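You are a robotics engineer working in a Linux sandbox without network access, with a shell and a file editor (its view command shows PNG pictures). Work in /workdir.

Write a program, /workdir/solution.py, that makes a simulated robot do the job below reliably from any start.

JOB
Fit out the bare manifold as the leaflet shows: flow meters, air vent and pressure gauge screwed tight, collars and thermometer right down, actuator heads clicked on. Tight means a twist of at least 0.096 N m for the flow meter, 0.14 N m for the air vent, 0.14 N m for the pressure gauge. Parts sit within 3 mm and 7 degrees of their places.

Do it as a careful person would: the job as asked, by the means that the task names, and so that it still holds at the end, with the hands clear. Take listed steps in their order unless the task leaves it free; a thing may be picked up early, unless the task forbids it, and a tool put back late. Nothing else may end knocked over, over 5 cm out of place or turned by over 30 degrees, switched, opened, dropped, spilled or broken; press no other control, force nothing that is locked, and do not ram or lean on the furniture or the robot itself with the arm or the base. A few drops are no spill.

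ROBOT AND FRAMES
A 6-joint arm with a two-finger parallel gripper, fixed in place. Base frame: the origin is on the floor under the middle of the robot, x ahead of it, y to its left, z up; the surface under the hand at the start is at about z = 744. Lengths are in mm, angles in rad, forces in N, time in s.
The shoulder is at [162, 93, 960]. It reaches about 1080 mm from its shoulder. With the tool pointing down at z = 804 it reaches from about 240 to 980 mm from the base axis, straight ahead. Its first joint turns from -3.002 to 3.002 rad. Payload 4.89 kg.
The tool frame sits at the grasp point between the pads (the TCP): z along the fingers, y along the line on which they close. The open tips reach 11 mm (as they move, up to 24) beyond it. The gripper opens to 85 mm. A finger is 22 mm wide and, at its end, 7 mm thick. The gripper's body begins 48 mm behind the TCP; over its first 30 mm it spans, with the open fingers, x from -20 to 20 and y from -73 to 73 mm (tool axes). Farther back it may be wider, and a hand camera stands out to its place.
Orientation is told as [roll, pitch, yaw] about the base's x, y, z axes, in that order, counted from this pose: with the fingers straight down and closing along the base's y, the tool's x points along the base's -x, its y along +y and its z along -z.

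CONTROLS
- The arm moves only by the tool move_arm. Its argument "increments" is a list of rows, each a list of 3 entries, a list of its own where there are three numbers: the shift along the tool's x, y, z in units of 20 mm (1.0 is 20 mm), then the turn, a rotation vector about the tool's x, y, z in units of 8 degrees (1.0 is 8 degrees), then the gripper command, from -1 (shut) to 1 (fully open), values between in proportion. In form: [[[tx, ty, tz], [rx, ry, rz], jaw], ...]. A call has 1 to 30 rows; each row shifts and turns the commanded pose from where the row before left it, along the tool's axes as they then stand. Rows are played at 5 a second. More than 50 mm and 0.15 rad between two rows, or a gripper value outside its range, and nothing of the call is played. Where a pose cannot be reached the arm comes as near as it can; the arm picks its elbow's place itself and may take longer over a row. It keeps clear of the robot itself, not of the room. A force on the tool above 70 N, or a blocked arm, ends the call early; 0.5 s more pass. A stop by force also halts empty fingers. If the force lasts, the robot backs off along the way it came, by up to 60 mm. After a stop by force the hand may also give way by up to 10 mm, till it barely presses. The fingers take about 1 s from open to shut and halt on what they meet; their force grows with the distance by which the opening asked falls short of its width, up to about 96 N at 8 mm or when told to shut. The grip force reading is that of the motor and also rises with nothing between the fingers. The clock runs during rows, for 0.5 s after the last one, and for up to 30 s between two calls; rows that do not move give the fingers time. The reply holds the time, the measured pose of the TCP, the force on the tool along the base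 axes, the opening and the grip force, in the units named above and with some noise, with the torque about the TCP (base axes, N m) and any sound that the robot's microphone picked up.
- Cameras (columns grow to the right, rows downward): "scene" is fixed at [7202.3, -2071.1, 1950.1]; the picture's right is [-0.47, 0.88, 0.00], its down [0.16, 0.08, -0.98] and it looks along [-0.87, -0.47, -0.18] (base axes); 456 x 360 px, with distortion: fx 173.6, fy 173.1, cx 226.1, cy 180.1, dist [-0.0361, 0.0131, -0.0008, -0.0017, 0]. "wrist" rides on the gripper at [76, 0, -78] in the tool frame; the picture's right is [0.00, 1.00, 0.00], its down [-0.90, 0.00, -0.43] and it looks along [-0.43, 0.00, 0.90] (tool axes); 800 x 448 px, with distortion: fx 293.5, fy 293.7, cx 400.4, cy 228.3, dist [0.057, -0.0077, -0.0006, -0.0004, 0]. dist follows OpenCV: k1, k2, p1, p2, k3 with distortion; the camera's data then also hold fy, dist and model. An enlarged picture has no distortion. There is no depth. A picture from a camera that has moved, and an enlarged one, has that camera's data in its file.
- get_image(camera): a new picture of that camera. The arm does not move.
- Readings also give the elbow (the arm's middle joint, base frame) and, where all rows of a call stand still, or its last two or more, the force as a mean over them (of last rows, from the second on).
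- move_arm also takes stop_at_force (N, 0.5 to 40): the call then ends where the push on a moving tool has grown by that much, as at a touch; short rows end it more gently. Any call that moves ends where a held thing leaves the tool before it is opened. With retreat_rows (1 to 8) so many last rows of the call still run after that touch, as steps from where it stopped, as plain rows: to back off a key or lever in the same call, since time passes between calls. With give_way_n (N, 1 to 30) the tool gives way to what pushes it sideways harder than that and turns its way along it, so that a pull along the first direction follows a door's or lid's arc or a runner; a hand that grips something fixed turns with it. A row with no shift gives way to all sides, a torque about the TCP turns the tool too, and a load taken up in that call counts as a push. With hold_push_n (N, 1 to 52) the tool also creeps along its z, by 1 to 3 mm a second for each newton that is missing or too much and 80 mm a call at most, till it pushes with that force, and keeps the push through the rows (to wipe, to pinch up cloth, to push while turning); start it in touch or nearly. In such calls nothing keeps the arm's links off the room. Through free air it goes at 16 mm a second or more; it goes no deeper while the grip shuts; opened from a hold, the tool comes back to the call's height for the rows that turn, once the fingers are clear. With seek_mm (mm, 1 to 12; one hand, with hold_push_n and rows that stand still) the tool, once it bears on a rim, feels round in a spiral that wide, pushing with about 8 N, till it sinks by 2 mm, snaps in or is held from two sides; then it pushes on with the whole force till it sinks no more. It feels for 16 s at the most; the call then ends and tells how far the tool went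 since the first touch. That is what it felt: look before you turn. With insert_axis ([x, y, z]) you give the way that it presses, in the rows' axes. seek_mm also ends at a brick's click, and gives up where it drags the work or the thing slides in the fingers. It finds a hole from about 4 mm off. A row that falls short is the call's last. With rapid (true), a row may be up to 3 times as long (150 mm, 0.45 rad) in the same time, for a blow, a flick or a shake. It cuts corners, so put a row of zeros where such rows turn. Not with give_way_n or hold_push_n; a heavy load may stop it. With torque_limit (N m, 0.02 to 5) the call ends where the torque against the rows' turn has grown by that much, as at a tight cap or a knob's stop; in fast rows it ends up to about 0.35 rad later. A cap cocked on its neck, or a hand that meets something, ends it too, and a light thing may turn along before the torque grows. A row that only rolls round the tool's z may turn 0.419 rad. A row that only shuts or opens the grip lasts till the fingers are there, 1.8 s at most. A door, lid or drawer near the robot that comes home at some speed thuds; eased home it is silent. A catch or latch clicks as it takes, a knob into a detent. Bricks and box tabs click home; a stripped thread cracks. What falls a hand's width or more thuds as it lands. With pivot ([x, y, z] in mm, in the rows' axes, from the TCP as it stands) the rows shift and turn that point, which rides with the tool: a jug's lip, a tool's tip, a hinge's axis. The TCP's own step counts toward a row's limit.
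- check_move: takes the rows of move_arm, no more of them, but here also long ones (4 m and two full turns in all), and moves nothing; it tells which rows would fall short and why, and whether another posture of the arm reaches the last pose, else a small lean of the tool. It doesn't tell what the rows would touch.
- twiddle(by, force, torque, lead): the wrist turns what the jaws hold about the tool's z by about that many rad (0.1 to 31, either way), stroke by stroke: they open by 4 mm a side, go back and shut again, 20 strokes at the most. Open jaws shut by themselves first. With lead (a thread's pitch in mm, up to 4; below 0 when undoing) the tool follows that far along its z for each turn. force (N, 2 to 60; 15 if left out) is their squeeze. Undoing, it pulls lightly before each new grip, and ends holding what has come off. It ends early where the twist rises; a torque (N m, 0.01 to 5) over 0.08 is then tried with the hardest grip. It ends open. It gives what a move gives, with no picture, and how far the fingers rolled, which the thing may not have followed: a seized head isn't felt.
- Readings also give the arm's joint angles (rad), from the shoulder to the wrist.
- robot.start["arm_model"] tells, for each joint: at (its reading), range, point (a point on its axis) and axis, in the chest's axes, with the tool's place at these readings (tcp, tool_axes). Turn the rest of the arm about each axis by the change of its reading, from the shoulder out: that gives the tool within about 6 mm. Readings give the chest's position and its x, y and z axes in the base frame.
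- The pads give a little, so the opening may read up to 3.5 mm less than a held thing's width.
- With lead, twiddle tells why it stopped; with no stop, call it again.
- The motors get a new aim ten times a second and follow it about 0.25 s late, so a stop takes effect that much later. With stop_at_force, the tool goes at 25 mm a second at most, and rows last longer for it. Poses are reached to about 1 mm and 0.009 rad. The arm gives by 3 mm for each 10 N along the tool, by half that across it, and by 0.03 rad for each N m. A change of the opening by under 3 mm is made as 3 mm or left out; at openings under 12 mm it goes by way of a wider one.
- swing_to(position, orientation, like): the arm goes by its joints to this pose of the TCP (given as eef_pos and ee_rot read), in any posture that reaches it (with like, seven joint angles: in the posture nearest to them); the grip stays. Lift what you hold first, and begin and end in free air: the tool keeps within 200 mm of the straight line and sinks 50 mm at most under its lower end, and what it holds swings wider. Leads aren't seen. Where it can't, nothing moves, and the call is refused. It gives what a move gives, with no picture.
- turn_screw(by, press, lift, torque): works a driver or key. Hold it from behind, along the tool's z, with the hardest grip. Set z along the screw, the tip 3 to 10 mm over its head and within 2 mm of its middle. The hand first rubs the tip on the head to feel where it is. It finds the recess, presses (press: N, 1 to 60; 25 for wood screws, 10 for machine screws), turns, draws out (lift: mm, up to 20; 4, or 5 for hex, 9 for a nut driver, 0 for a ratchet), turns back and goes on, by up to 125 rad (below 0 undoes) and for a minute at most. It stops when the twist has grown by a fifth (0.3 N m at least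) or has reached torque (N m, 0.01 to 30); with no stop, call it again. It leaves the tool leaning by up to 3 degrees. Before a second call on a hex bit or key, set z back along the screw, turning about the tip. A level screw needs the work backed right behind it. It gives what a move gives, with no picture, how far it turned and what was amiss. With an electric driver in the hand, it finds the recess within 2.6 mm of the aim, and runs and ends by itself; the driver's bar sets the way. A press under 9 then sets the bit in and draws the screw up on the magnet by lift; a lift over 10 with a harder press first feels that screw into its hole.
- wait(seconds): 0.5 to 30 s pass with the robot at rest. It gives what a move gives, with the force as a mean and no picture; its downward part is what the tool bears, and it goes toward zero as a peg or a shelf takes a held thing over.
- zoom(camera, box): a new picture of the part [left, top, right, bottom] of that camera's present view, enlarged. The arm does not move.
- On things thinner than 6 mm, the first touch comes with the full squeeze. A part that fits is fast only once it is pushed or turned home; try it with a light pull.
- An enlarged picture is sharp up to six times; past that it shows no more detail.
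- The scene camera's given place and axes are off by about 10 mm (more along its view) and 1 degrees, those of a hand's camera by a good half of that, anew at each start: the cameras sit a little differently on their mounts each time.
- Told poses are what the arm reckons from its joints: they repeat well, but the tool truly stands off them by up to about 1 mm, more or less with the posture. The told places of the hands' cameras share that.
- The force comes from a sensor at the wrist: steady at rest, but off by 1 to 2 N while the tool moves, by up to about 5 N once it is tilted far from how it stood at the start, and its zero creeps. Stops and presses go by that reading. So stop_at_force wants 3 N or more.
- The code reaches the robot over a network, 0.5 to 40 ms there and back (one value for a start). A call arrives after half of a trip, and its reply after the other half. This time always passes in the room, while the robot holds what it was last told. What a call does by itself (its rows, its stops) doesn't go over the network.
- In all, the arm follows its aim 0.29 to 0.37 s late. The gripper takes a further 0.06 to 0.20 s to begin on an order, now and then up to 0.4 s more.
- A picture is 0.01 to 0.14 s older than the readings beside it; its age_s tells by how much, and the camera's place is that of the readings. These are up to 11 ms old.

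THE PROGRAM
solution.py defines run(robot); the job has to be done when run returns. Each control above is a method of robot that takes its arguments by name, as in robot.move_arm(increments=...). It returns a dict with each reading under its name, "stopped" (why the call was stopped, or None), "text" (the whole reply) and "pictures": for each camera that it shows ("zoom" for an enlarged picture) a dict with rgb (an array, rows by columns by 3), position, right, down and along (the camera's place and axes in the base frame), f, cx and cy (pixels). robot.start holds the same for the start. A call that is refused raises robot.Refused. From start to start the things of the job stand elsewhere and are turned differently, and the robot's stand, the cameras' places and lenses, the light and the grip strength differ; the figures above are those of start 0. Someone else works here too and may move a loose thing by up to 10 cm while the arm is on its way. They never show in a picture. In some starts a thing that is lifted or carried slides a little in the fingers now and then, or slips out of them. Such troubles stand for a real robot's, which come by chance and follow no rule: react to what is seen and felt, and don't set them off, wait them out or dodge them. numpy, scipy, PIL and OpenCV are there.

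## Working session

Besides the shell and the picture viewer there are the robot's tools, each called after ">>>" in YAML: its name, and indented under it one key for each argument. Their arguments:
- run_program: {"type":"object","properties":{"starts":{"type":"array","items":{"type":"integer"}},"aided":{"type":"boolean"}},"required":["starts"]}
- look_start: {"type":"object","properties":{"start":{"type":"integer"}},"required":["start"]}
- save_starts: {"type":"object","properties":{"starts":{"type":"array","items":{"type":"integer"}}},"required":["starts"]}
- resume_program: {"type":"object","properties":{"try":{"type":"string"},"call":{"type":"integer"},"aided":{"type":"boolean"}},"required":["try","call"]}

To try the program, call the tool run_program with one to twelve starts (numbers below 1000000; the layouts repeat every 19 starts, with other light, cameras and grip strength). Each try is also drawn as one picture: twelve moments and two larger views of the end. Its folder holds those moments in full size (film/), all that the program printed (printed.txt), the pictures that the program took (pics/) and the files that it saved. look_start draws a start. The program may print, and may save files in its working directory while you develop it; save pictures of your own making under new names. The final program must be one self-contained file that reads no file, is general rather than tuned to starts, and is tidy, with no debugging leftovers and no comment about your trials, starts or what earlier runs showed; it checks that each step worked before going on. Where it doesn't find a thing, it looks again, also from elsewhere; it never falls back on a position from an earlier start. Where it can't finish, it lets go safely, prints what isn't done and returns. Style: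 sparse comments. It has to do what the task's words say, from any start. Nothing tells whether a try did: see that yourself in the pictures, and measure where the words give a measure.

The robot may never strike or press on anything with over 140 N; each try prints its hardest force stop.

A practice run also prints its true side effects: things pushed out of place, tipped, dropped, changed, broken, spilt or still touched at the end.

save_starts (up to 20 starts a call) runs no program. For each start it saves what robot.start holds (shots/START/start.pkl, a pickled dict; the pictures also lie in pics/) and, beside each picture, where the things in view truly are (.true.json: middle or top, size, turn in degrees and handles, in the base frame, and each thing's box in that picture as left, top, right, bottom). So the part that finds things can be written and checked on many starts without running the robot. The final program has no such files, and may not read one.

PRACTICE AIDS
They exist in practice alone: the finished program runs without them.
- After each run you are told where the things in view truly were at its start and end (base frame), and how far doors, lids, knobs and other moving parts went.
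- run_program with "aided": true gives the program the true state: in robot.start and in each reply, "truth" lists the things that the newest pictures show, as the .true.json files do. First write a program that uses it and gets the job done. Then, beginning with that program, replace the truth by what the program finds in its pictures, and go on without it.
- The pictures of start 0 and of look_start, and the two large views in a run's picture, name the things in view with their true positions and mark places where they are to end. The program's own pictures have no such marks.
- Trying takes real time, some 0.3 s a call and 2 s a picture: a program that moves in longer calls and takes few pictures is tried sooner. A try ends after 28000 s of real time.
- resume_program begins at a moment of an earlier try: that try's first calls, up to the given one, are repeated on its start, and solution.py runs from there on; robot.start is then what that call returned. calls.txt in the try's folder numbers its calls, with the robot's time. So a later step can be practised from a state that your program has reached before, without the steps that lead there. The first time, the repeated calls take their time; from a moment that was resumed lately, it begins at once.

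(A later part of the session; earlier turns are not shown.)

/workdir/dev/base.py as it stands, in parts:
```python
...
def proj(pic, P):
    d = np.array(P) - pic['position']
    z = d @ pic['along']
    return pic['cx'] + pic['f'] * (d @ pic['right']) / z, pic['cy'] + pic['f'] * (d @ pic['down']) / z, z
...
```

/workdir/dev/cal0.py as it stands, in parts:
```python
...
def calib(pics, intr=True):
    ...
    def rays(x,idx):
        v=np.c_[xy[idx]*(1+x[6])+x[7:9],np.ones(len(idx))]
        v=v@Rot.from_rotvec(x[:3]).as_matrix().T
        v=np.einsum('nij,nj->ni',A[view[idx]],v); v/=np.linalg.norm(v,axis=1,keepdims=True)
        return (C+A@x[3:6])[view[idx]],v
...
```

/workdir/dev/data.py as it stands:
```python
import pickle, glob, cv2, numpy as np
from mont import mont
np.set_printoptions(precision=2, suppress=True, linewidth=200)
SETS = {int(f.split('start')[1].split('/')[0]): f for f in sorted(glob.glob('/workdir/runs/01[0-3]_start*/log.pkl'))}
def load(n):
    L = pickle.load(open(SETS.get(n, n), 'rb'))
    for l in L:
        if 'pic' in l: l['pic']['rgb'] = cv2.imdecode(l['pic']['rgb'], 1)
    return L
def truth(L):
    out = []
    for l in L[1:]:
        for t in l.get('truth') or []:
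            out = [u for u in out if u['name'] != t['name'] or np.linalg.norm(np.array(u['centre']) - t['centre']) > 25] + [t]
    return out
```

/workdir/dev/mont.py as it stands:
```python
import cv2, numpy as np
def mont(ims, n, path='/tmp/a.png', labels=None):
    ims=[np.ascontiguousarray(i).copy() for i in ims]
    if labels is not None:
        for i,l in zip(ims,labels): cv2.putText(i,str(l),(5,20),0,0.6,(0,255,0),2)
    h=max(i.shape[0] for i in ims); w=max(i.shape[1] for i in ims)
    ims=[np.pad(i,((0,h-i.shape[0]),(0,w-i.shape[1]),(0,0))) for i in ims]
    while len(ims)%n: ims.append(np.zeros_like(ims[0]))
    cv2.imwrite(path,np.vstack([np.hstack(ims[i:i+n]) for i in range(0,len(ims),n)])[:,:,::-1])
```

View /tmp/a.png

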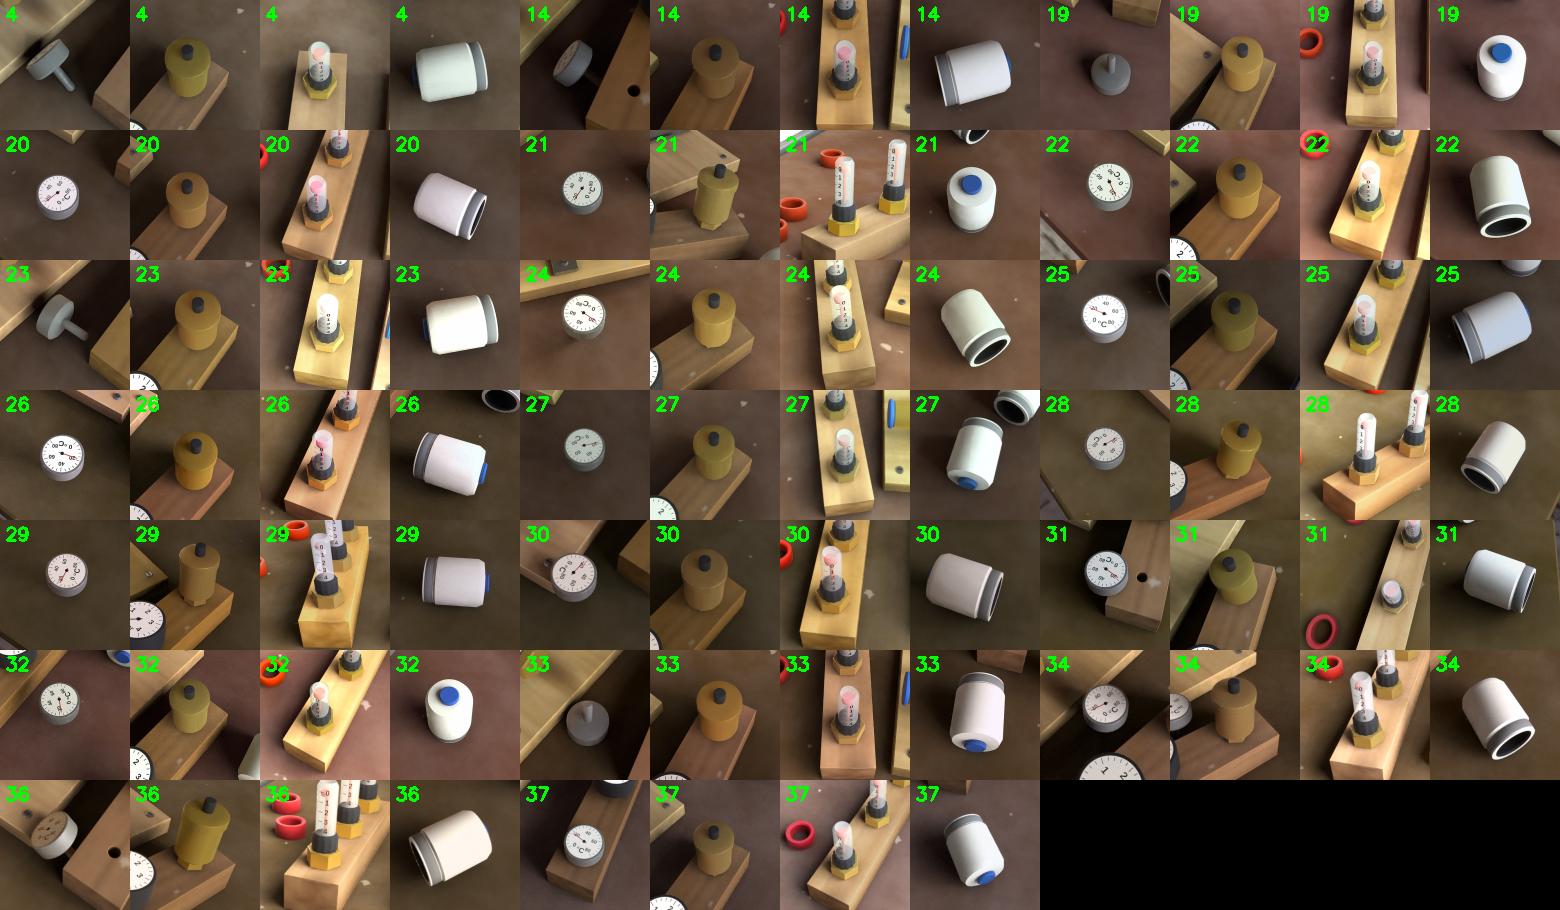

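```bash
mkdir -p /workdir/src && cd /workdir/src && cat > a_head.py <<'EOF'
"""Fits out the heating manifold: flow meters, collars, vent, gauge, thermometer, heads.

Lengths are in mm. Every part is a body of revolution, placed by its foot and its axis.
"""
from dataclasses import dataclass, replace
from functools import cached_property
from itertools import combinations, permutations, product

import cv2
import numpy as np
from scipy.optimize import least_squares
from scipy.sparse import coo_matrix
from scipy.sparse.csgraph import connected_components
from scipy.spatial.transform import Rotation

UP = np.array([0., 0., 1.])
DEG = np.pi / 180
ROUGH_TABLE_HEIGHT = 744.


# ---------------------------------------------------------------- geometry

def length(v):
    return np.linalg.norm(v, axis=-1)


def unit(v):
    return v / (length(v)[..., None] + 1e-12)


def turn(rotvec):
    return Rotation.from_rotvec(rotvec).as_matrix()


def rotvec(matrix):
    return Rotation.from_matrix(matrix).as_rotvec()


def angle(a, b):
    return np.arccos(np.clip(unit(a) @ unit(b), -1, 1))


def bearing(v):
    return np.arctan2(v[1], v[0])


def heading(yaw, lean=np.pi / 2):
    return np.array([np.cos(yaw) * np.sin(lean), np.sin(yaw) * np.sin(lean), np.cos(lean)])


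def frame(z, toward):
    """Axes with the given z and with x on the side of `toward`."""
    x = toward + [1e-6, 2e-6, 3e-6]
    x = unit(x - z * (x @ z))
    return np.array([x, np.cross(z, x), z]).T


def pointing(yaw, tilt=0.):
    """Tool axes with the fingers down, then swung by `tilt` toward `yaw`."""
    return turn(yaw * UP) @ turn([0, -tilt, 0]) @ np.diag([-1., 1., -1.])


def lattice(middle, reach, step):
    """A level square of points."""
    line = np.arange(-reach, reach + 1e-6, step, dtype=np.float32)
    x, y = np.meshgrid(line, line)
    return np.dstack([x, y, 0 * x]) + np.float32(middle)


def blur(image, sigma):
    return cv2.GaussianBlur(image, (0, 0), sigma)


def peaks(score, spacing, count, least=0.):
    """Indices of the highest local maxima."""
    top = (score >= cv2.dilate(score, np.ones((2 * spacing + 1,) * 2, np.uint8))) & (score > least)
    order = np.argsort(-score[top])[:count]
    return tuple(np.argwhere(top)[order].T)


EOF
cat > b_camera.py <<'EOF'
# ---------------------------------------------------------------- camera

class Camera:
    """What the pictures tell about the wrist camera: its mounting error and colour cast."""

    def __init__(self):
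        self.twist, self.shift = np.eye(3), np.zeros(3)
        self.cast = np.zeros(3, np.float32)

    def balance(self, views):
        """Takes the gripper's own body for neutral grey."""
        grey = np.median([np.median(v.tone[-40:, 100:-100][v.blind[-40:, 100:-100] > 0], 0)
                          for v in views], 0) / View.TONE_UNIT
        self.cast = np.float32(grey - grey.mean())

    def calibrate(self, views):
        """Finds the mounting under which the views agree; returns the points that they share."""
        first = np.cumsum([0] + [len(v.features[0]) for v in views])
        owner = np.repeat(np.arange(len(views)), np.diff(first))
        sights = np.vstack([v.features[0] for v in views])
        axes = np.array([v.told_axes for v in views])[owner]
        places = np.array([v.told_place for v in views])[owner]
        pairs = np.vstack([views[i].matches(views[j]) + first[[i, j]]
                           for i, j in combinations(range(len(views)), 2)])
        spread = np.array([.02, .02, .02, 10, 10, 15])
        pixel = 1 / views[0].focal[0]

        def rays(u, k):
            local = sights[k] @ turn(u[:3] * spread[:3]).T
            return places[k] + axes[k] @ (u[3:] * spread[3:]), np.einsum('nij,nj->ni', axes[k], local)

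        def skew(u, pairs):
            (o1, d1), (o2, d2) = rays(u, pairs[:, 0]), rays(u, pairs[:, 1])
            n1, n2 = np.cross(o2 - o1, d1), np.cross(o2 - o1, d2)
            return (n1 * d2).sum(1) / (np.hypot(length(n1), length(n2)) + 1e-9) / pixel

        def meet(u):
            o, d = rays(u, used)
            across = np.eye(3) - d[:, :, None] * d[:, None, :]
            lhs = (gather @ across.reshape(-1, 9)).reshape(-1, 3, 3) + 1e-9 * np.eye(3)
            rhs = gather @ np.einsum('nij,nj->ni', across, o)
            points = np.linalg.solve(lhs, rhs[:, :, None])[:, :, 0]
            return points, np.einsum('nij,nj->ni', across, unit(points[track] - o)) / pixel, lhs

        u = np.zeros(6)
        pairs = pairs[abs(skew(u, pairs)) < 25]
        for scale in (3, .7):
            u = least_squares(lambda u: np.r_[skew(u, pairs), u], u, loss='cauchy', f_scale=scale).x
        pairs = pairs[abs(skew(u, pairs)) < 1.2]
        links = coo_matrix((np.ones(len(pairs)), tuple(pairs.T)), shape=(len(sights),) * 2)
        label = connected_components(links, directed=False)[1]
        used = np.flatnonzero(np.bincount(label)[label] >= 3)
        track = np.unique(label[used], return_inverse=True)[1]
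        gather = coo_matrix((np.ones(len(used)), (track, np.arange(len(used))))).tocsr()
        u = least_squares(lambda u: np.r_[meet(u)[1].ravel(), .3 * u], u, loss='cauchy', f_scale=.4).x
        self.twist, self.shift = turn(u[:3] * spread[:3]), u[3:] * spread[3:]
        points, miss, firmness = meet(u)
        return points[(gather @ (length(miss) > 1.) == 0) & (np.linalg.eigvalsh(firmness)[:, 0] > .03)]


class View:
    """One picture of the wrist camera, looked up by points in the base frame."""
    TONE_UNIT = 10000.

    def __init__(self, picture, camera, hand_corners):
        self.rgb = np.ascontiguousarray(picture['rgb'], np.uint8)
        self.camera, self.hand_corners = camera, hand_corners
        self.told_place = np.array(picture['position'], float)
        self.told_axes = turn(rotvec(np.array([picture['right'], picture['down'], picture['along']]).T))
        self.focal = np.float32([picture['f'], picture.get('fy', picture['f'])])
        self.middle = np.float32([picture['cx'], picture['cy']]) - np.float32(.5)
        self.distortion = np.float32(picture.get('dist', np.zeros(5)))

    @property
    def place(self):
        return self.told_place + self.told_axes @ self.camera.shift

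    def project(self, points):
        axes = self.told_axes @ self.camera.twist
        q = np.float32(axes.T) @ (np.float32(points).reshape(-1, 3) - np.float32(self.place)).T
        x, y = np.clip(q[:2] / np.maximum(q[2], 1), -2.2, 2.2)
        if self.distortion.any():
            k1, k2, p1, p2 = self.distortion[:4]
            r2 = np.minimum(x * x + y * y, 3.5)
            gain = 1 + r2 * (k1 + r2 * k2) + 2 * (p1 * y + p2 * x)
            x, y = x * gain + p2 * r2, y * gain + p1 * r2
        pixels = np.stack([x * self.focal[0] + self.middle[0], y * self.focal[1] + self.middle[1]], -1)
        return pixels.reshape(np.shape(points)[:-1] + (2,))

    def tones(self, pixels):
        """White-balanced log colours."""
        tone = cv2.remap(self.tone, pixels, None, cv2.INTER_LINEAR, borderMode=cv2.BORDER_REPLICATE)
        return np.float32(tone) / np.float32(self.TONE_UNIT) - self.camera.cast

    def shows(self, pixels):
        return cv2.remap(self.blind, pixels, None, cv2.INTER_NEAREST, borderValue=1) == 0

    @cached_property
    def tone(self):
        return np.uint16(np.log(blur(np.float32(self.rgb), .7) + 12) * self.TONE_UNIT)

    @cached_property
    def blind(self):
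        mask = np.zeros(self.rgb.shape[:2], np.uint8)
        for corners in self.project(self.hand_corners):
            cv2.fillConvexPoly(mask, cv2.convexHull(np.int32(corners)), 1)
        return cv2.dilate(mask, np.ones((9, 9), np.uint8))

    @cached_property
    def grain(self):
        """Edge direction as a doubled-angle vector that is near 1000 long on any clear edge."""
        tone = blur(np.float32(self.tone) / self.TONE_UNIT, max(.6, self.focal[0] / 700))
        gx, gy = cv2.Sobel(tone, -1, 1, 0, scale=1 / 8), cv2.Sobel(tone, -1, 0, 1, scale=1 / 8)
        xx, xy, yy = (cv2.transform(g, np.ones((1, 3))) for g in (gx * gx, gx * gy, gy * gy))
        power = xx + yy + max(6 * np.percentile((xx + yy)[::4, ::4], 40), 1e-4)
        return np.int16(1000 * np.dstack([(xx - yy) / power, 2 * xy / power]))

    @cached_property
    def features(self):
        grey = cv2.createCLAHE(2., (8, 4)).apply(cv2.cvtColor(self.rgb, cv2.COLOR_RGB2GRAY))
        clear = 1 - cv2.dilate(self.blind, np.ones((41, 41), np.uint8))
        sift = cv2.SIFT_create(1500, contrastThreshold=.02, enable_precise_upscale=True)
        spots, marks = sift.detectAndCompute(grey, clear)
        flat = (np.array([s.pt for s in spots]) - self.middle) / self.focal
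        flat = cv2.undistortPointsIter(flat[:, None], np.eye(3), self.distortion, None, None,
                                       (cv2.TERM_CRITERIA_COUNT, 20, 0))[:, 0]
        return unit(np.c_[flat, np.ones(len(flat))]), np.sqrt(marks / marks.sum(1, keepdims=True))

    def matches(self, other):
        alike = self.features[1] @ other.features[1].T
        own, best = np.arange(len(alike)), alike.argmax(1)
        mutual, top = alike.argmax(0)[best] == own, alike[own, best]
        alike[own, best] = 0
        return np.c_[own, best][mutual & (1 - top < .7 * (1 - alike.max(1)))]


EOF
cat > c_shapes.py <<'EOF'
# ---------------------------------------------------------------- shapes

# Log colour of each surface: red less blue, red less green, lightness; then their spreads.
COLOURS = dict(brass=(.85, .26, -.9, .35, .14, .5), white=(0, 0, 0, .14, .08, .35),
               grey=(0, 0, -.8, .14, .08, .4), black=(0, 0, -1.45, .22, .12, .4),
               clear=(.08, .06, -.3, .2, .14, .5), red=(1.2, 1.1, -.8, .6, .45, .6),
               blue=(-.9, -.5, -.8, .4, .3, .5))


class Shape:
    """A profile of (radius, height[, colour from here on]), turned about its axis."""

    def __init__(self, *profile):
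        self.corners = np.array([p[:2] for p in profile], float)
        names = []
        for p in profile[:-1]:
            names.append(p[2] if len(p) > 2 else names[-1])
        self.names, self.colours = np.array(names), np.float32([COLOURS[n] for n in names])
        self.starts, self.sides = self.corners[:-1], np.diff(self.corners, axis=0)
        self.normals = unit(self.sides[:, ::-1] * [1, -1])
        self.offsets = (self.normals * self.starts).sum(1)
        self.radius, self.height = self.corners.max(0)
        self.aspects = {}

    def hit(self, eye, points):
        """Where the rays through the points first meet the shape (1 at the point), and on which side."""
        d, (nr, nz) = points - eye, self.normals.T
        k, m = self.offsets - nz * eye[2], d[:, 2:] * nz
        a = nr ** 2 * (d[:, :2] ** 2).sum(1, keepdims=True) - m ** 2 + 1e-12
        b = nr ** 2 * (d[:, :2] @ eye[:2])[:, None] + k * m
        root = np.sqrt(np.maximum(b * b - a * (nr ** 2 * (eye[:2] @ eye[:2]) - k ** 2), 0))
        t = np.array([-b - root, -b + root]) / a
        r = np.hypot(eye[0] + t * d[:, :1], eye[1] + t * d[:, 1:2]) - self.starts[:, 0]
        z = eye[2] + t * d[:, 2:] - self.starts[:, 1]
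        along = (r * self.sides[:, 0] + z * self.sides[:, 1]) / length(self.sides) ** 2
        t = np.where((abs(r * nr + z * nz) < .01) & (along >= 0) & (along <= 1), t, 9).min(0)
        return t.min(1), t.argmin(1)

    def lines(self, eye, step):
        """Points and directions of all rims and side outlines for an eye in the x-z plane."""
        points, directions = [], []
        for (r, z), side, (nr, nz), offset in zip(self.starts, self.sides, self.normals, self.offsets):
            for a in np.linspace(0, 2 * np.pi, int(2 * np.pi * r / step), endpoint=False):
                points.append([r * np.cos(a), r * np.sin(a), z])
                directions.append([-np.sin(a), np.cos(a), 0])
            if abs(offset - nz * eye[2]) < abs(nr * eye[0]):
                c, count = (offset - nz * eye[2]) / (nr * eye[0]), round(length(side) / step)
                for s, i in product((-np.sqrt(1 - c * c), np.sqrt(1 - c * c)), range(count)):
                    ri, zi = (r, z) + side * (i + .5) / count
                    points.append([ri * c, ri * s, zi])
                    directions.append([side[0] * c, side[0] * s, side[1]])
        return np.array(points), unit(np.array(directions))

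    def aspect(self, slant, distance):
        """Visible edges and patches as seen from `slant` off the axis."""
        key = round(slant / (3 * DEG)), round(5 * np.log(max(distance, 50)))
        if key not in self.aspects:
            out, middle = heading(0, key[0] * 3 * DEG), UP * self.height / 2
            eye = middle + np.exp(key[1] / 5) * out
            points, directions = self.lines(eye, 2.5)
            across = np.cross(directions, unit(points - eye))
            (t1, s1), (t2, s2) = (self.hit(eye, points + k * unit(across)) for k in (-.3, .3))
            depth = length(points - eye)
            sharp = (abs(t1 - t2) * depth > 5) | (self.names[s1] != self.names[s2])
            fold = 1 - (self.normals[s1] * self.normals[s2]).sum(1)
            weights = np.where(sharp, 1, .4 * np.minimum(fold, 1)) * length(across)
            seen = ((1 - self.hit(eye, points)[0]) * depth < .3) & (weights > .15)
            size = np.hypot(self.radius, self.height / 2)
            screen = middle + lattice([0, 0, 0], size, size / 8.5).reshape(-1, 3) @ frame(out, UP).T
            t, side = self.hit(eye, screen)
            self.aspects[key] = (points[seen], directions[seen], weights[seen],
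                                 (eye + t[:, None] * (screen - eye))[t < 9], self.colours[side[t < 9]])
        return self.aspects[key]

    @cached_property
    def skin(self):
        points = []
        for start, side in zip(self.starts, self.sides):
            for r, z in np.linspace(start, start + side, int(length(side) / 6) + 1, endpoint=False):
                points += [r * heading(a) + z * UP
                           for a in np.linspace(0, 2 * np.pi, int(1.2 * r) + 1, endpoint=False)]
        return np.array(points)


@dataclass(eq=False)
class Body:
    shape: Shape
    foot: np.ndarray
    axis: np.ndarray
    scale: float
    score: float = 0.

    def at(self, height):
        return self.foot + self.axis * height * self.scale

    @property
    def middle(self):
        return self.at(self.shape.height / 2)

    @property
    def top(self):
        return self.at(self.shape.height)

    @property
    def skin(self):
        return self.foot + self.scale * self.shape.skin @ frame(self.axis, UP).T

    def moved(self, shift, rotation=np.eye(3), about=0., grow=1.):
        return replace(self, foot=about + grow * rotation @ (self.foot - about) + shift,
                       axis=rotation @ self.axis, scale=grow * self.scale)

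    def seen_from(self, view):
        """Edge points, directions and weights; patch points and colours."""
        out = view.place - self.middle
        points, directions, weights, patches, colours = self.shape.aspect(
            angle(out, self.axis), length(out) / self.scale)
        axes = frame(self.axis, out).T
        return (self.foot + self.scale * points @ axes, directions @ axes, weights,
                self.foot + self.scale * patches @ axes, colours)


METER = Shape((0, 0, 'brass'), (7, 0), (7, 9.9), (12.8, 9.9), (12.8, 21.7), (9.8, 21.7, 'black'),
              (9.8, 32), (7.7, 32, 'clear'), (7.7, 67.6), (5.8, 70.7), (0, 70.7))
COLLAR = Shape((10.6, 1.2, 'red'), (11.8, 0), (15, 0), (15, 13.1), (11.4, 13.1), (10.6, 12.3), (10.6, 1.2))
VENT = Shape((0, 0, 'brass'), (6, 0), (6, 9.9), (9.2, 9.9), (9.2, 18), (15.4, 22), (15.4, 51.9),
             (16.5, 51.9), (16.5, 58.3), (4.2, 60, 'black'), (4.2, 68.6), (0, 68.6))
GAUGE = Shape((0, 0, 'brass'), (5, 0), (5, 9.9), (7, 9.9), (7, 19, 'black'), (20, 19), (20, 39),
              (17.9, 40.2, 'white'), (0, 40.2))
THERMOMETER = Shape((0, 0, 'grey'), (1.9, 0), (3.5, 3.6), (3.5, 23.2), (16.9, 25.2), (16.9, 36),
                    (15.6, 36.4, 'white'), (0, 36.4))
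HEAD = Shape((0, 12, 'black'), (15, 12), (15, 0, 'white'), (18.4, 0), (18.4, 1.2, 'grey'),
             (18.4, 8.5, 'white'), (19.8, 10.2), (19.8, 44.5), (17.3, 49.4), (8.1, 49.4, 'blue'),
             (8.1, 53), (0, 53))


def socket(outer, bore, height):
    return Shape((outer, -height, 'brass'), (outer, 0), (bore, 0), (bore, -height, 'black'), (0, -height))


METER_PORT, VENT_PORT = socket(12.2, 8, 11), socket(10.1, 6.5, 11.8)
GAUGE_PORT, POCKET = socket(8.7, 5.1, 11.6), socket(7.7, 3.9, 23.5)
VALVE = Shape((13.9, -9, 'brass'), (13.9, -1.2), (12.7, 0), (0, 0))

# The mouths on the manifold: x runs along the flow bar to its closed end, z up from the table.
MOUTHS = [(METER_PORT, -53.2, 0, 109.5), (METER_PORT, 0, 0, 109.5), (METER_PORT, 53.2, 0, 109.5),
          (VENT_PORT, 116, 0, 109.7), (GAUGE_PORT, 119.3, -96.4, 80.7), (POCKET, -110.3, 0, 124),
          (VALVE, -53.2, -96.4, 85), (VALVE, 0, -96.4, 85), (VALVE, 53.2, -96.4, 85)]


EOF
cat > d_fit.py <<'EOF'
# ---------------------------------------------------------------- matching shapes to pictures

def agreement(bodies, views, shifts=np.zeros((1, 3))):
    """How well edges and colours in the views bear the bodies out (0 to 1), for each shift."""
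    sums = np.zeros((4, len(shifts)))
    for view, body in product(views, bodies):
        slide = view.project(np.r_[[body.middle], body.middle + shifts])
        if not (abs(slide[0] - [400, 224]) < [440, 264]).all():
            continue
        slide = (slide[1:] - slide[0])[:, None]
        points, directions, weights, patches, colours = body.seen_from(view)
        pixels, ahead = view.project([points, points + directions])
        x, y = unit(ahead - pixels).T
        grain = cv2.remap(view.grain, pixels + slide, None, cv2.INTER_LINEAR)
        weights = weights * view.shows(pixels + slide)
        edges = (grain[..., 0] * (y * y - x * x) - grain[..., 1] * 2 * x * y) / 1000
        pixels = view.project(patches) + slide
        r, g, b = np.moveaxis(view.tones(pixels), -1, 0)
        shown = view.shows(pixels)
        light = (r + g + b) / 3 - colours[:, 2]
        light -= ((light * shown).sum(1) / (shown.sum(1) + 1e-6))[:, None]
        misfit = (((r - b - colours[:, 0]) / colours[:, 3]) ** 2
                  + ((r - g - colours[:, 1]) / colours[:, 4]) ** 2 + (light / colours[:, 5]) ** 2)
        sums += [(edges * weights).sum(1), weights.sum(1), (shown / (1 + misfit ** 2 / 16)).sum(1), shown.sum(1)]
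    return sums[0] / (sums[1] + 8), sums[2] / (sums[3] + 8)


def fit(bodies, views, windows, freedom):
    """Moves the bodies as one onto the edges that lie within the shrinking windows.

    `freedom` is how far they may go: shifts along x, y, z, turns about them, and growth.
    """
    freedom, total = np.array(freedom) + 1e-6, np.zeros(7)
    for window in windows:
        about = np.mean([b.middle for b in bodies], 0)
        rows, misses, trust = [np.zeros((0, 7))], [[]], [[]]
        for view, body in product(views, bodies):
            points, directions, weights = body.seen_from(view)[:3]
            normals = unit(np.cross(directions, points - view.place))
            step = length(body.middle - view.place) / view.focal[0] / 2
            reach = int(window / step) + 3
            line = step * np.arange(-reach, reach + 1)
            comb = points[:, None] + line[:, None] * normals[:, None]
            pixels = [view.project(comb + k * directions[:, None]) for k in (0, -.8, .8)]
            value = np.exp(sum(view.tones(p) for p in pixels) / 3)
            change = length(value[:, 2:] - value[:, :-2])
            slope = change / value.mean((1, 2))[:, None] * np.exp(-.5 * (line[1:-1] / window) ** 2)
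            crest = (change[:, 1:-1] >= change[:, :-2]) & (change[:, 1:-1] > change[:, 2:])
            i, k = np.arange(len(points)), (slope[:, 1:-1] * crest).argmax(1) + 1
            a, b, c = change[i, k - 1], change[i, k], change[i, k + 1]
            misses.append(line[k + 1] + step * np.clip((c - a) / (4 * b - 2 * a - 2 * c + 1e-6), -.5, .5))
            trust.append(weights * crest[i, k - 1] * view.shows(pixels[0])[i, k + 1]
                         * slope[i, k] ** 2 / (slope[i, k] ** 2 + .08 ** 2) / (.15 + step ** 2))
            rows.append(np.c_[normals, np.cross(points - about, normals), ((points - about) * normals).sum(1)])
        rows, misses, trust = np.vstack(rows), np.concatenate(misses), np.concatenate(trust)
        move = np.zeros(7)
        for slack in (1, .5, .3, .25, .25):
            weighted = rows.T * trust / (1 + ((misses - rows @ move) / (slack * window + .1)) ** 2) / 8
            move = np.linalg.solve(weighted @ rows + np.diag(freedom ** -2), weighted @ misses - total / freedom ** 2)
        total += move
        bodies = [b.moved(move[:3], turn(move[3:6]), about, 1 + move[6]) for b in bodies]
    return bodies


def find_manifold(views, middle, reach, tables):
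    """The best fitting set of mouths, from pairs of dark holes in light rims, and its score."""
    step, rise = 1.5, MOUTHS[0][3]
    grid = lattice([middle[0], middle[1], rise], reach, step)
    ring = np.uint8(abs(length(lattice([0, 0, 0], 12, step)) - 10.3) < step / 2)
    best, table = np.zeros((2,) + grid.shape[:2], np.float32)
    for height in tables:
        holes = 0
        for view in views:
            pixels = view.project(grid + np.float32(height * UP))
            red = view.tones(pixels)[..., 0]
            holes = holes + np.clip(cv2.erode(red, ring) - blur(red, 1.5), 0, .6) * view.shows(pixels)
        table[holes > best] = height
        best = np.maximum(best, holes)
    spots = peaks(best, 8, 16)
    found, top = None, 0
    for (a, b), (i, j) in product(permutations(grid[spots] + table[spots][:, None] * UP, 2),
                                  ((0, 2), (0, 3), (1, 3), (0, 1))):
        scale = length(b - a) / (MOUTHS[j][1] - MOUTHS[i][1])
        if .85 < scale < 1.22 and abs(a[2] - b[2]) < 10:
            axes = turn(bearing(b - a) * UP)
            origin = (a + b) / 2 - scale * axes @ np.add(MOUTHS[i][1:], MOUTHS[j][1:]) / 2
            mouths = [Body(shape, origin + scale * axes @ place, UP, scale) for shape, *place in MOUTHS]
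            score = np.prod(agreement(mouths, views))
            if score > .6 * top:
                mouths = fit(mouths, views, (3, 2), (5, 5, 5, 0, 0, .05, .03))
                score = np.prod(agreement(mouths, views))
                score *= np.any([v.shows(v.project([[m.foot for m in mouths]])) for v in views], 0).mean()
            if score > top:
                found, top = mouths, score
    return found, top


EOF
cat > e_hand.py <<'EOF'
# ---------------------------------------------------------------- the robot's own shape

def tip_reach(gap):
    """How far the fingertips stand beyond the TCP at this opening."""
    return np.sqrt(57.15 ** 2 - (gap / 2 - 6) ** 2) - 33


def hand_boxes(gap):
    """Lower and upper corners, in tool axes, of boxes that hold the fingers, body and camera."""
    y, tip = gap / 2, tip_reach(gap)
    finger = np.array([[(-11, y, tip - 14), (11, y + 9, tip)],
                       [(-11, y, tip - 38), (11, y + 16, tip - 14)],
                       [(-14, y + 1, tip - 52), (14, y + 31, tip - 38)],
                       [(-20, min(y, 12), -90), (20, max(y + 31, 64), tip - 50)]])
    rest = [[(-38, -43, -200), (40, 43, -72)], [(64, -24, -125), (104, 24, -70)],
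            [(-67, -26, -128), (64, 26, -68)]]
    return np.sort(np.r_[finger, finger * [1, -1, 1], rest], axis=1)


def box_corners(boxes):
    return np.array([list(product(*box.T)) for box in boxes])


EOF
cd ../dev && cat > lib.py <<'EOF'
import glob
from data import *
exec(compile(''.join(open(f).read() for f in sorted(glob.glob('/workdir/src/[a-y]_*.py'))), '/tmp/all.py', 'exec'))
open('/tmp/all.py','w').write(''.join(open(f).read() for f in sorted(glob.glob('/workdir/src/[a-y]_*.py'))))
def mkview(l, cam):
    return View(l['pic'], cam, l['p'] + box_corners(hand_boxes(l.get('gap', 85))[:8]) @ l['R'].T)
def draw(view, bodies, crop=None, size=None, mask=False):
    im = view.rgb.copy()
    if mask: im[view.blind > 0, 1] = 160
    M = np.float32([[1, 0, 0], [0, 1, 0]])
    if crop is not None:
        c = view.project(crop[0]); k = size / 2 / (crop[1] * view.focal[0] / length(crop[0] - view.place))
        M = np.float32([[-k, 0, size / 2 + k * c[0]], [0, -k, size / 2 + k * c[1]]])
        im = cv2.warpAffine(im, M, (size, size), flags=cv2.INTER_CUBIC)
    for b in bodies:
        P, T, w = b.seen_from(view)[:3]
        for q, ww in zip(view.project(P) @ M[:, :2].T + M[:, 2], w):
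            cv2.circle(im, tuple(np.round(q * 8).astype(int)), 5, (0, 255, 255) if ww > .45 else (255, 0, 255), -1, cv2.LINE_AA, 3)
    return im
EOF
cat > t1.py <<'EOF'
from lib import *
import time
ims=[]
for n in sorted(SETS):
    L=load(n); cam=Camera(); V=[mkview(l,cam) for l in L[:4]]; cam.balance(V)
    T={t['name']:np.array(t['centre']) for t in truth(L)}; mid=(T['gauge block']+T['flow meter block'])/2
    out=[]; t=time.time()
    for v,l in zip(V,L):
        m,s=find_manifold([v],l['p'],550,[744.])
        out.append('%.2f/%3.0f'%(s,length((m[1].foot+m[7].foot)[:2]/2-mid[:2])) if m else None)
    print(n,out,round(length(L[0]['p'][:2]-mid[:2])),cam.cast,round(time.time()-t,1))
    if n in(19,20): ims.append(draw(V[1],[],mask=True))
mont(ims,2)
EOF
python t1.py
```

```text
4 ['0.23/ 54', '0.56/ 33', '0.16/275', '0.35/ 31'] 277 [-0.05 -0.02  0.07] 3.5
14 ['0.34/ 23', '0.33/ 25', '0.33/ 22', '0.08/234'] 276 [ 0.06 -0.01 -0.06] 1.9
19 ['0.44/ 23', '0.14/141', None, '0.26/ 70'] 144 [ 0.02  0.03 -0.04] 4.0
20 ['0.33/ 10', '0.44/ 19', '0.38/ 11', '0.10/ 84'] 268 [ 0.02  0.04 -0.05] 1.8
21 [None, None, '0.15/269', '0.13/298'] 380 [-0.   -0.02  0.02] 1.1
22 ['0.34/  4', '0.35/  6', '0.23/  8', None] 292 [ 0.1  -0.   -0.09] 2.5
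23 ['0.10/211', '0.12/173', '0.12/171', '0.09/140'] 245 [ 0.06 -0.   -0.06] 2.2
24 ['0.15/334', '0.15/323', '0.01/620', '0.12/354'] 539 [ 0.03  0.02 -0.05] 3.9
25 ['0.05/311', None, '0.06/315', None] 191 [ 0.1  -0.03 -0.06] 0.9
26 ['0.13/325', None, '0.18/293', '0.14/326'] 392 [-0.04  0.04 -0.  ] 2.4
27 ['0.58/ 29', '0.55/ 29', '0.58/ 28', '0.55/ 29'] 136 [-0.01  0.04 -0.04] 1.6
28 ['0.06/127', '0.40/ 11', '0.06/190', '0.04/205'] 460 [ 0.06 -0.02 -0.05] 1.3
29 ['0.32/ 12', '0.31/ 15', '0.30/ 13', '0.33/ 14'] 185 [ 0.11 -0.02 -0.1 ] 3.2
30 ['0.49/  7', '0.30/ 54', None, '0.23/ 58'] 321 [ 0.03 -0.01 -0.03] 3.7
31 ['0.28/ 84', '0.11/204', '0.11/201', '0.20/ 80'] 216 [ 0.07 -0.02 -0.05] 1.7
32 ['0.12/291', '0.11/343', '0.13/334', '0.06/289'] 398 [ 0.02  0.04 -0.06] 1.7
33 ['0.54/  7', '0.44/  6', '0.29/ 10', '0.40/  4'] 261 [ 0.01  0.   -0.01] 3.1
34 ['0.42/ 61', '0.40/ 60', '0.39/ 61', '0.08/178'] 277 [ 0.09 -0.01 -0.08] 2.0
36 ['0.41/ 41', '0.05/118', '0.23/ 41', None] 215 [ 0.13 -0.02 -0.11] 2.6
37 [None, None, '0.14/275', '0.12/300'] 375 [ 0.02 -0.02  0.  ] 0.7
```

View /tmp/a.png

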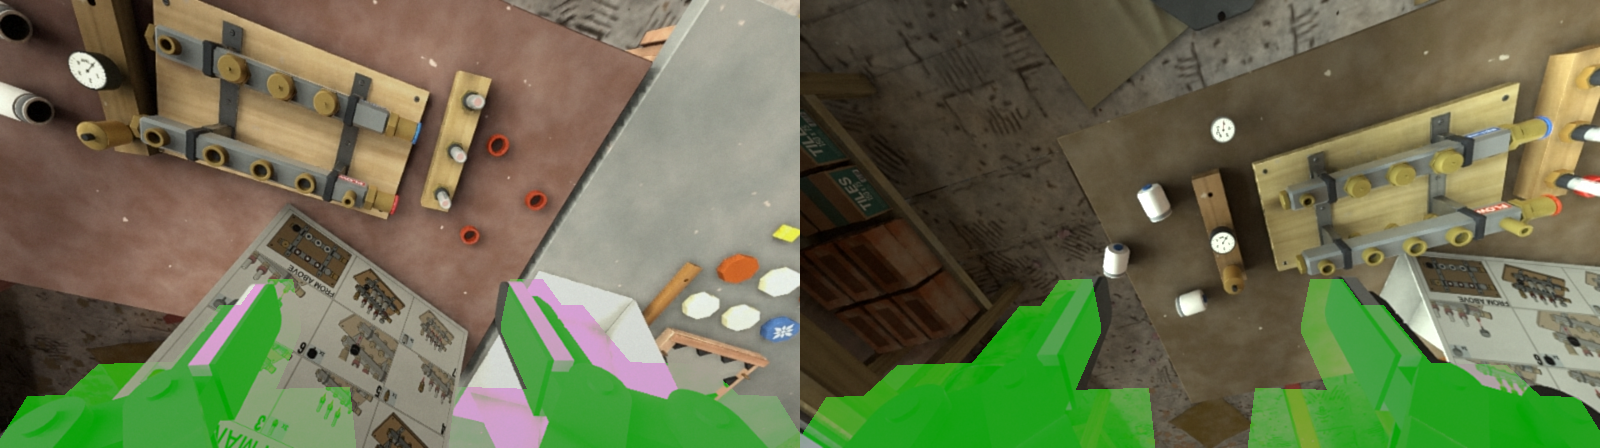

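```bash
cd /workdir/src && python - <<'EOF'
s=open('d_fit.py').read()
s=s.replace("""            red = view.tones(pixels)[..., 0]
            holes = holes + np.clip(cv2.erode(red, ring) - blur(red, 1.5), 0, .6) * view.shows(pixels)
""","""            red, green, blue = cv2.split(view.tones(pixels))
            brass = np.clip(cv2.filter2D(green - blue, -1, ring / ring.sum()) / .4, 0, 1) ** 2
            holes = holes + np.clip(cv2.erode(red, ring) - blur(red, 1.5), 0, .6) * brass * view.shows(pixels)
""")
s=s.replace("spots = peaks(best, 8, 16)","spots = peaks(blur(best, 1), 8, 14)")
open('d_fit.py','w').write(s)
s=open('b_camera.py').read()
a=s.index("        grey = np.median([np.median"); b=s.index("    def calibrate")
s=s[:a]+'''        hand = views[0].blind > 0
        tones = np.float32([v.tone[hand] for v in views]) / View.TONE_UNIT
        tints = tones - tones.mean(2, keepdims=True)
        change = length(tints.std(0))
        self.cast = np.median(tints.mean(0)[change <= np.median(change)], 0)

'''+s[b:]
open('b_camera.py','w').write(s)
EOF
cd ../dev && sed -i '/mont(ims,2)/d' t1.py && python t1.py && cat > t2.py <<'EOF'
from lib import *
import time
res={}
for n in sorted(SETS):
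    L=load(n); cam=Camera(); t=time.time()
    V=[mkview(l,cam) for l in L if l['name'].startswith('survey')]; M=[mkview(l,cam) for l in L if l['name']=='man']; Zs=[mkview(l,cam) for l in L if l['name']=='manz']
    cam.balance(V); cam.calibrate(V); s1=cam.shift; pts=cam.calibrate(V+M); t1=time.time()-t
    T={t['name']:t for t in truth(L)}; mid=(np.array(T['gauge block']['centre'])+T['flow meter block']['centre'])/2
    m,s=find_manifold(M,mid,260,np.arange(720,770,4.)); t2=time.time()-t
    m=fit(m,Zs,(2,1.5,1),(5,5,5,0,0,.05,.03))
    A=turn(bearing(m[3].foot-m[0].foot)*UP); sc=m[0].scale; o=m[1].foot-109.5*sc*UP
    d=np.array([A.T@(fit([b],Zs,(1.5,1,1),(2,2,2,0,0,0,0))[0].foot-b.foot) for b in m])
    print(n,cam.shift,cam.shift-s1,len(pts),'score %.2f scale %.3f/%.3f table %.1f/%.0f'%(s,sc,T['gauge block']['size'][0]/202,o[2],T['gauge block']['foot_top_z'][0]),'maxd',abs(d).max(0),'t %.1f %.1f'%(t1,t2))
    res[n]=dict(cam=cam.__dict__,o=o,A=A,s=sc,d=d,pts=pts)
pickle.dump(res,open('cal.pkl','wb'))
D=np.array([r['d'] for r in res.values()]); print(np.median(D,0).T,D.std(0).T,sep='\n')
EOF
python t2.py
```

```text
4 ['0.48/ 32', '0.54/ 33', '0.15/274', '0.34/ 31'] 277 [-0.04 -0.02  0.06] 1.6
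14 ['0.44/ 23', '0.42/ 25', '0.41/ 22', '0.28/ 27'] 276 [ 0.03  0.01 -0.04] 1.6
19 ['0.43/ 23', '0.51/ 22', '0.33/ 24', '0.39/ 17'] 144 [ 0.02  0.03 -0.05] 1.5
20 ['0.36/ 10', '0.47/ 20', '0.40/ 10', '0.12/192'] 268 [ 0.    0.03 -0.04] 1.4
21 ['0.37/ 55', '0.37/ 55', '0.15/274', '0.15/299'] 380 [ 0.   -0.02  0.01] 1.2
22 ['0.44/  4', '0.45/  6', '0.30/  7', '0.43/  8'] 292 [ 0.03  0.01 -0.05] 1.4
23 ['0.40/ 28', '0.53/ 25', '0.40/ 28', '0.15/171'] 245 [ 0.04  0.   -0.04] 1.5
24 ['0.15/333', '0.14/323', '0.04/889', '0.12/326'] 539 [ 0.04  0.02 -0.06] 1.6
25 ['0.47/ 28', '0.39/ 26', '0.52/ 27', '0.53/ 21'] 191 [ 0.05 -0.01 -0.04] 1.5
26 ['0.13/ 88', '0.34/ 41', '0.14/290', '0.11/321'] 392 [-0.03  0.04 -0.01] 1.2
27 ['0.58/ 29', '0.56/ 29', '0.58/ 28', '0.55/ 29'] 136 [-0.02  0.03 -0.01] 1.4
28 ['0.10/ 96', '0.45/ 12', '0.11/ 95', '0.07/695'] 460 [ 0.03 -0.02 -0.01] 1.2
29 ['0.55/ 12', '0.52/ 15', '0.52/ 13', '0.52/ 14'] 185 [ 0.01  0.01 -0.02] 1.7
30 ['0.50/  7', '0.39/  7', '0.30/ 10', '0.38/  9'] 321 [ 0.02 -0.   -0.02] 1.2
31 ['0.42/ 84', '0.44/ 85', '0.37/ 85', '0.27/ 80'] 216 [ 0.02  0.   -0.02] 1.3
32 ['0.11/291', '0.32/ 35', '0.13/285', '0.14/216'] 398 [ 0.02  0.04 -0.06] 1.6
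33 ['0.52/  7', '0.42/  5', '0.28/ 10', '0.39/  5'] 261 [ 0.02  0.   -0.02] 1.6
34 ['0.45/ 61', '0.42/ 60', '0.42/ 61', '0.27/ 60'] 277 [ 0.05 -0.01 -0.04] 1.4
36 ['0.45/ 41', '0.39/ 42', '0.26/ 41', '0.36/ 44'] 215 [ 0.09 -0.02 -0.07] 1.1
37 ['0.33/ 30', '0.34/ 30', '0.10/282', '0.13/324'] 375 [ 0.03 -0.03 -0.  ] 0.9
4 [-3.94  4.56  0.52] [-0.06 -0.26  0.57] 277 score 0.55 scale 1.078/1.084 table 742.1/742 maxd [0.53 0.53 0.84] t 1.5 2.5
14 [-0.02  2.56  7.08] [-0.07 -0.24  0.15] 381 score 0.59 scale 1.080/1.084 table 746.5/747 maxd [0.36 0.34 1.31] t 1.3 2.3
19 [5.23 2.96 0.79] [ 0.11  0.11 -0.77] 321 score 0.54 scale 0.999/1.000 table 743.9/744 maxd [0.56 0.16 1.02] t 1.2 2.1
20 [-6.55  3.02  0.93] [ 0.15  0.02 -0.28] 271 score 0.56 scale 1.008/1.010 table 746.8/748 maxd [0.31 0.23 0.69] t 1.3 2.3
21 [-2.05  2.83 -5.78] [ 0.16 -0.17  0.25] 650 score 0.59 scale 1.015/1.015 table 734.0/734 maxd [0.38 0.29 0.76] t 1.6 2.4
22 [ 3.66 -3.96  4.36] [ 0.08  0.32 -0.23] 279 score 0.60 scale 1.079/1.084 table 735.3/735 maxd [0.68 0.39 1.15] t 1.3 2.2
23 [1.49 1.14 2.19] [ 0.45 -0.49  0.81] 276 score 0.63 scale 1.080/1.084 table 741.0/742 maxd [1.09 0.39 1.27] t 1.3 2.3
24 [ 1.51 -0.63  5.02] [-0.    0.88 -0.91] 652 score 0.63 scale 1.020/1.025 table 741.2/741 maxd [0.55 0.43 0.81] t 1.8 2.5
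25 [-1.63  0.06  7.97] [-0.14  0.09 -0.37] 243 score 0.60 scale 1.075/1.084 table 748.2/748 maxd [0.54 0.23 0.79] t 1.3 2.4
26 [-4.47  4.63  7.9 ] [-0.13 -0.06  0.04] 297 score 0.54 scale 1.013/1.015 table 735.6/735 maxd [0.58 0.22 1.05] t 1.3 2.2
27 [-0.34  0.24 -5.3 ] [ 0.03  0.08 -0.61] 411 score 0.64 scale 1.003/1.005 table 737.7/738 maxd [0.49 0.34 1.34] t 1.3 2.2
28 [ 0.72 -0.86 -1.07] [ 0.23 -0.32  0.14] 597 score 0.54 scale 0.971/0.975 table 749.4/749 maxd [0.38 0.56 0.83] t 1.4 2.5
29 [ 0.26 -4.8   7.31] [ 0.04 -0.04 -0.16] 494 score 0.56 scale 0.966/0.970 table 748.0/748 maxd [0.47 0.4  0.77] t 1.5 2.5
30 [-7.2  -1.16  4.7 ] [0.03 0.01 0.22] 563 score 0.57 scale 1.081/1.084 table 738.1/738 maxd [0.39 0.22 0.65] t 1.6 2.6
31 [ 7.39 -4.53  5.98] [ 0.17 -0.05 -0.44] 294 score 0.53 scale 1.008/1.015 table 749.5/750 maxd [0.6  0.26 1.28] t 1.3 2.2
32 [-6.08 -2.7  -2.84] [-0.01 -0.28  0.38] 656 score 0.55 scale 0.979/0.980 table 733.5/734 maxd [0.35 0.31 0.82] t 1.5 2.4
33 [ 3.19 -0.99  2.08] [-0.05 -0.12  0.07] 346 score 0.52 scale 1.079/1.084 table 745.3/747 maxd [0.41 0.21 0.97] t 1.4 2.4
34 [-0.2  -0.87  0.38] [-0.13 -0.26 -0.08] 372 score 0.53 scale 1.080/1.084 table 731.8/732 maxd [0.51 0.24 0.38] t 1.4 2.5
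36 [ 0.09 -5.99 15.47] [ 0.01 -0.08 -0.02] 527 score 0.48 scale 1.081/1.084 table 741.6/742 maxd [0.35 0.27 0.73] t 1.5 2.4
37 [-0.99  6.48 -2.37] [ 0.19 -0.11 -0.43] 338 score 0.51 scale 0.975/0.980 table 746.7/746 maxd [0.56 0.23 0.81] t 1.3 2.2
[[ 0.2   0.02 -0.12 -0.12  0.28 -0.35 -0.08 -0.17 -0.13]
 [ 0.1   0.03  0.   -0.04 -0.07  0.03 -0.07 -0.12 -0.13]
 [ 0.03  0.07  0.09  0.11  0.29 -0.8  -0.39 -0.46 -0.29]]
[[0.11 0.05 0.07 0.16 0.16 0.33 0.35 0.24 0.18]
 [0.09 0.08 0.09 0.17 0.14 0.16 0.16 0.19 0.17]
 [0.15 0.11 0.11 0.2  0.23 0.28 0.42 0.42 0.41]]
```

```bash
cd /workdir/src && python - <<'EOF'
s=open('c_shapes.py').read()
a=s.index("MOUTHS = [")
s=s[:a]+'''MOUTHS = [(METER_PORT, -53, 0, 109.4), (METER_PORT, 0, 0, 109.4), (METER_PORT, 53, 0, 109.4),
          (VENT_PORT, 115.7, 0, 109.6), (GAUGE_PORT, 119.3, -96.3, 80.8), (POCKET, -110.4, 0, 123.2),
          (VALVE, -53, -96.3, 84.5), (VALVE, 0, -96.3, 84.5), (VALVE, 53, -96.3, 84.5)]


'''
open('c_shapes.py','w').write(s)
EOF
cd ../dev && python t2.py | tail -7 && cat >> lib.py <<'EOF'
NAMES={'flow meter':METER,'locking collar':COLLAR,'air vent':VENT,'pressure gauge':GAUGE,'dial thermometer':THERMOMETER,'actuator head':HEAD}
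SHORT={METER:'M',COLLAR:'C',VENT:'V',GAUGE:'G',THERMOMETER:'T',HEAD:'H'}
def setup(n):
    L=load(n); r=pickle.load(open('/workdir/dev/cal.pkl','rb'))[n]; cam=Camera(); cam.__dict__.update(r['cam']); return L,cam,r
EOF
cat > t3.py <<'EOF'
from lib import *
import collections
st=collections.defaultdict(list); ims=[]; GT={}
for n in sorted(SETS):
    L,cam,r=setup(n); V=[mkview(l,cam) for l in L if l['name'].startswith('survey')]; GT[n]=[]; line=[]
    for t in truth(L):
        sh=NAMES.get(t['name'])
        if not sh: continue
        c=np.array(t['centre'])
        Zs=[v for v in (mkview(l,cam) for l in L[19:]) if length(v.project(c)-[400,224])<200]
        tl=t['tilt']*DEG
        cand=[Body(sh,c-a*sh.height/2*r['s'],a,r['s']) for a in ([heading(y,tl) for y in np.arange(0,6.28,.2)] if 3<t['tilt']<177 else [heading(0,tl)])]
        W=Zs or V
        b=max(cand,key=lambda b:np.prod(agreement([b],W+V)))
        b=fit([b],W+V,(3,2,1.5,1),(5,5,5,.2,.2,.2,0))[0]
        GT[n].append((t['name'],b.foot,b.axis))
        e,cc=agreement([b],V); ez,cz=agreement([b],W)
        st['score',SHORT[sh]].append([e[0],cc[0],ez[0],cz[0],*(b.middle-c),angle(b.axis,UP)/DEG-t['tilt']])
        for v in W:
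            P,col=b.seen_from(v)[3:]; tn=v.tones(v.project(P[None]))[0]
            f=np.c_[tn[:,0]-tn[:,2],tn[:,0]-tn[:,1],tn.mean(1)]
            for k,q in COLOURS.items():
                m=(col==np.float32(q)).all(1)
                if m.sum()>2 and Zs: st[SHORT[sh],k].append(np.median(f[m],0))
pickle.dump(GT,open('gt.pkl','wb'))
for k in sorted(st): print(k,*np.percentile(st[k],[0 if k[0]=='score' else 5,50,100 if k[0]=='score' else 95],axis=0),sep='\n    ' if k[0]=='score' else ' ')
EOF
python t3.py
```

```text
37 [-0.99  6.48 -2.37] [ 0.19 -0.11 -0.43] 338 score 0.52 scale 0.977/0.980 table 746.6/746 maxd [0.29 0.17 0.46] t 1.5 2.5
[[ 0.07  0.02  0.   -0.02  0.12 -0.14 -0.11 -0.19  0.05]
 [ 0.08  0.03  0.01 -0.03  0.01  0.04 -0.01 -0.07 -0.12]
 [-0.04 -0.    0.01  0.09  0.1  -0.43 -0.22 -0.2  -0.01]]
[[0.09 0.05 0.06 0.13 0.16 0.2  0.37 0.24 0.2 ]
 [0.08 0.07 0.07 0.14 0.13 0.12 0.18 0.2  0.17]
 [0.12 0.07 0.09 0.18 0.22 0.21 0.47 0.41 0.4 ]]
('C', 'red') [0.66 0.71 4.23] [1.24 0.99 4.55] [1.72 1.31 4.94]
('G', 'black') [-0.09 -0.04  3.78] [-0.04 -0.01  4.01] [0.02 0.08 4.2 ]
('G', 'brass') [0.4  0.15 4.22] [0.42 0.16 4.27] [0.43 0.17 4.33]
('G', 'white') [-0.15 -0.1   5.28] [-0.02 -0.03  5.48] [0.04 0.07 5.58]
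('H', 'black') [-0.1  -0.06  3.16] [-0.04 -0.01  3.6 ] [0.12 0.09 5.06]
('H', 'blue') [-1.25 -0.68  3.44] [-0.79 -0.32  4.43] [-0.36 -0.08  4.94]
('H', 'grey') [-0.12 -0.08  4.56] [-0.08 -0.03  4.84] [0.   0.06 5.12]
('H', 'white') [-0.13 -0.09  5.11] [-0.03 -0.01  5.38] [0.04 0.07 5.58]
('M', 'black') [-0.08 -0.06  4.15] [-0.02 -0.    4.31] [0.09 0.13 4.48]
('M', 'brass') [0.49 0.07 4.71] [0.69 0.15 4.92] [0.86 0.32 5.16]
('M', 'clear') [-0.07 -0.07  5.18] [ 0.   -0.01  5.36] [0.14 0.14 5.51]
('T', 'grey') [-0.09 -0.07  4.47] [-0.01  0.    4.66] [0.05 0.09 4.91]
('T', 'white') [-0.09 -0.07  4.68] [-0.02 -0.    5.4 ] [0.28 0.1  5.58]
('V', 'black') [-0.14 -0.05  3.78] [-0.06 -0.01  3.96] [0.04 0.07 4.14]
('V', 'brass') [0.58 0.09 4.33] [0.71 0.2  4.5 ] [0.91 0.31 4.72]
('score', 'C')
    [ 0.5   0.73  0.5   0.62 -1.49 -2.22 -1.02  0.09]
    [ 0.81  0.91  0.84  0.9  -0.34 -0.2   0.3   1.01]
    [0.89 0.97 0.92 0.97 0.92 1.15 1.23 2.77]
('score', 'G')
    [ 0.79  0.79  0.77  0.71 -1.16 -1.74 -1.21  0.1 ]
    [ 0.85  0.82  0.9   0.89 -0.11 -0.27 -0.01  0.58]
    [0.89 0.87 0.93 0.93 1.   1.03 1.1  1.79]
('score', 'H')
    [ 0.41  0.5   0.46  0.55 -2.05 -1.96 -1.47 -3.57]
    [ 0.7   0.68  0.89  0.79 -0.32  0.01 -0.01 -0.21]
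    [0.83 0.88 0.94 0.92 0.7  1.71 1.9  2.18]
('score', 'M')
    [ 0.54  0.81  0.32  0.56 -1.59 -2.35 -1.52  0.07]
    [ 0.65  0.87  0.65  0.85 -0.11 -0.13 -0.38  0.41]
    [0.71 0.91 0.75 0.91 0.73 1.51 0.69 1.64]
('score', 'T')
    [ 0.54  0.45  0.77  0.34 -1.83 -1.44 -1.59 -1.43]
    [ 0.81  0.83  0.88  0.82 -0.74  0.28 -0.49  3.97]
    [0.88 0.92 0.92 0.91 0.18 2.24 1.34 6.09]
('score', 'V')
    [ 0.42  0.72  0.63  0.72 -1.31 -2.21 -1.56  0.05]
    [ 0.53  0.9   0.77  0.89 -0.27  0.03 -0.8   0.22]
    [0.62 0.92 0.81 0.93 0.55 0.64 0.19 0.46]
```

```bash
cd /workdir/dev && cat > t4.py <<'EOF'
from lib import *
GT=pickle.load(open('gt.pkl','rb')); ims=[]; lab=[]
for n,names in ((20,'TH'),(4,'TG'),(14,'T'),(36,'TVM'),(21,'VMC'),(23,'T')):
    L,cam,r=setup(n)
    for ch in names:
        name,f,a=[g for g in GT[n] if SHORT[NAMES[g[0]]]==ch and any(length(mkview(l,cam).project(g[1]+g[2]*20)-[400,224])<120 for l in L[19:])][0]
        b=Body(NAMES[name],f,a,r['s'])
        v=[v for v in (mkview(l,cam) for l in L[19:]) if length(v.project(b.middle)-[400,224])<150][-1]
        ims.append(draw(v,[b],(b.middle,max(b.shape.height*.55,25)),380)); lab.append('%d %.1f'%(n,angle(a,UP)/DEG))
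mont(ims,4,labels=lab)
EOF
python t4.py
```

```text
(no output)
```

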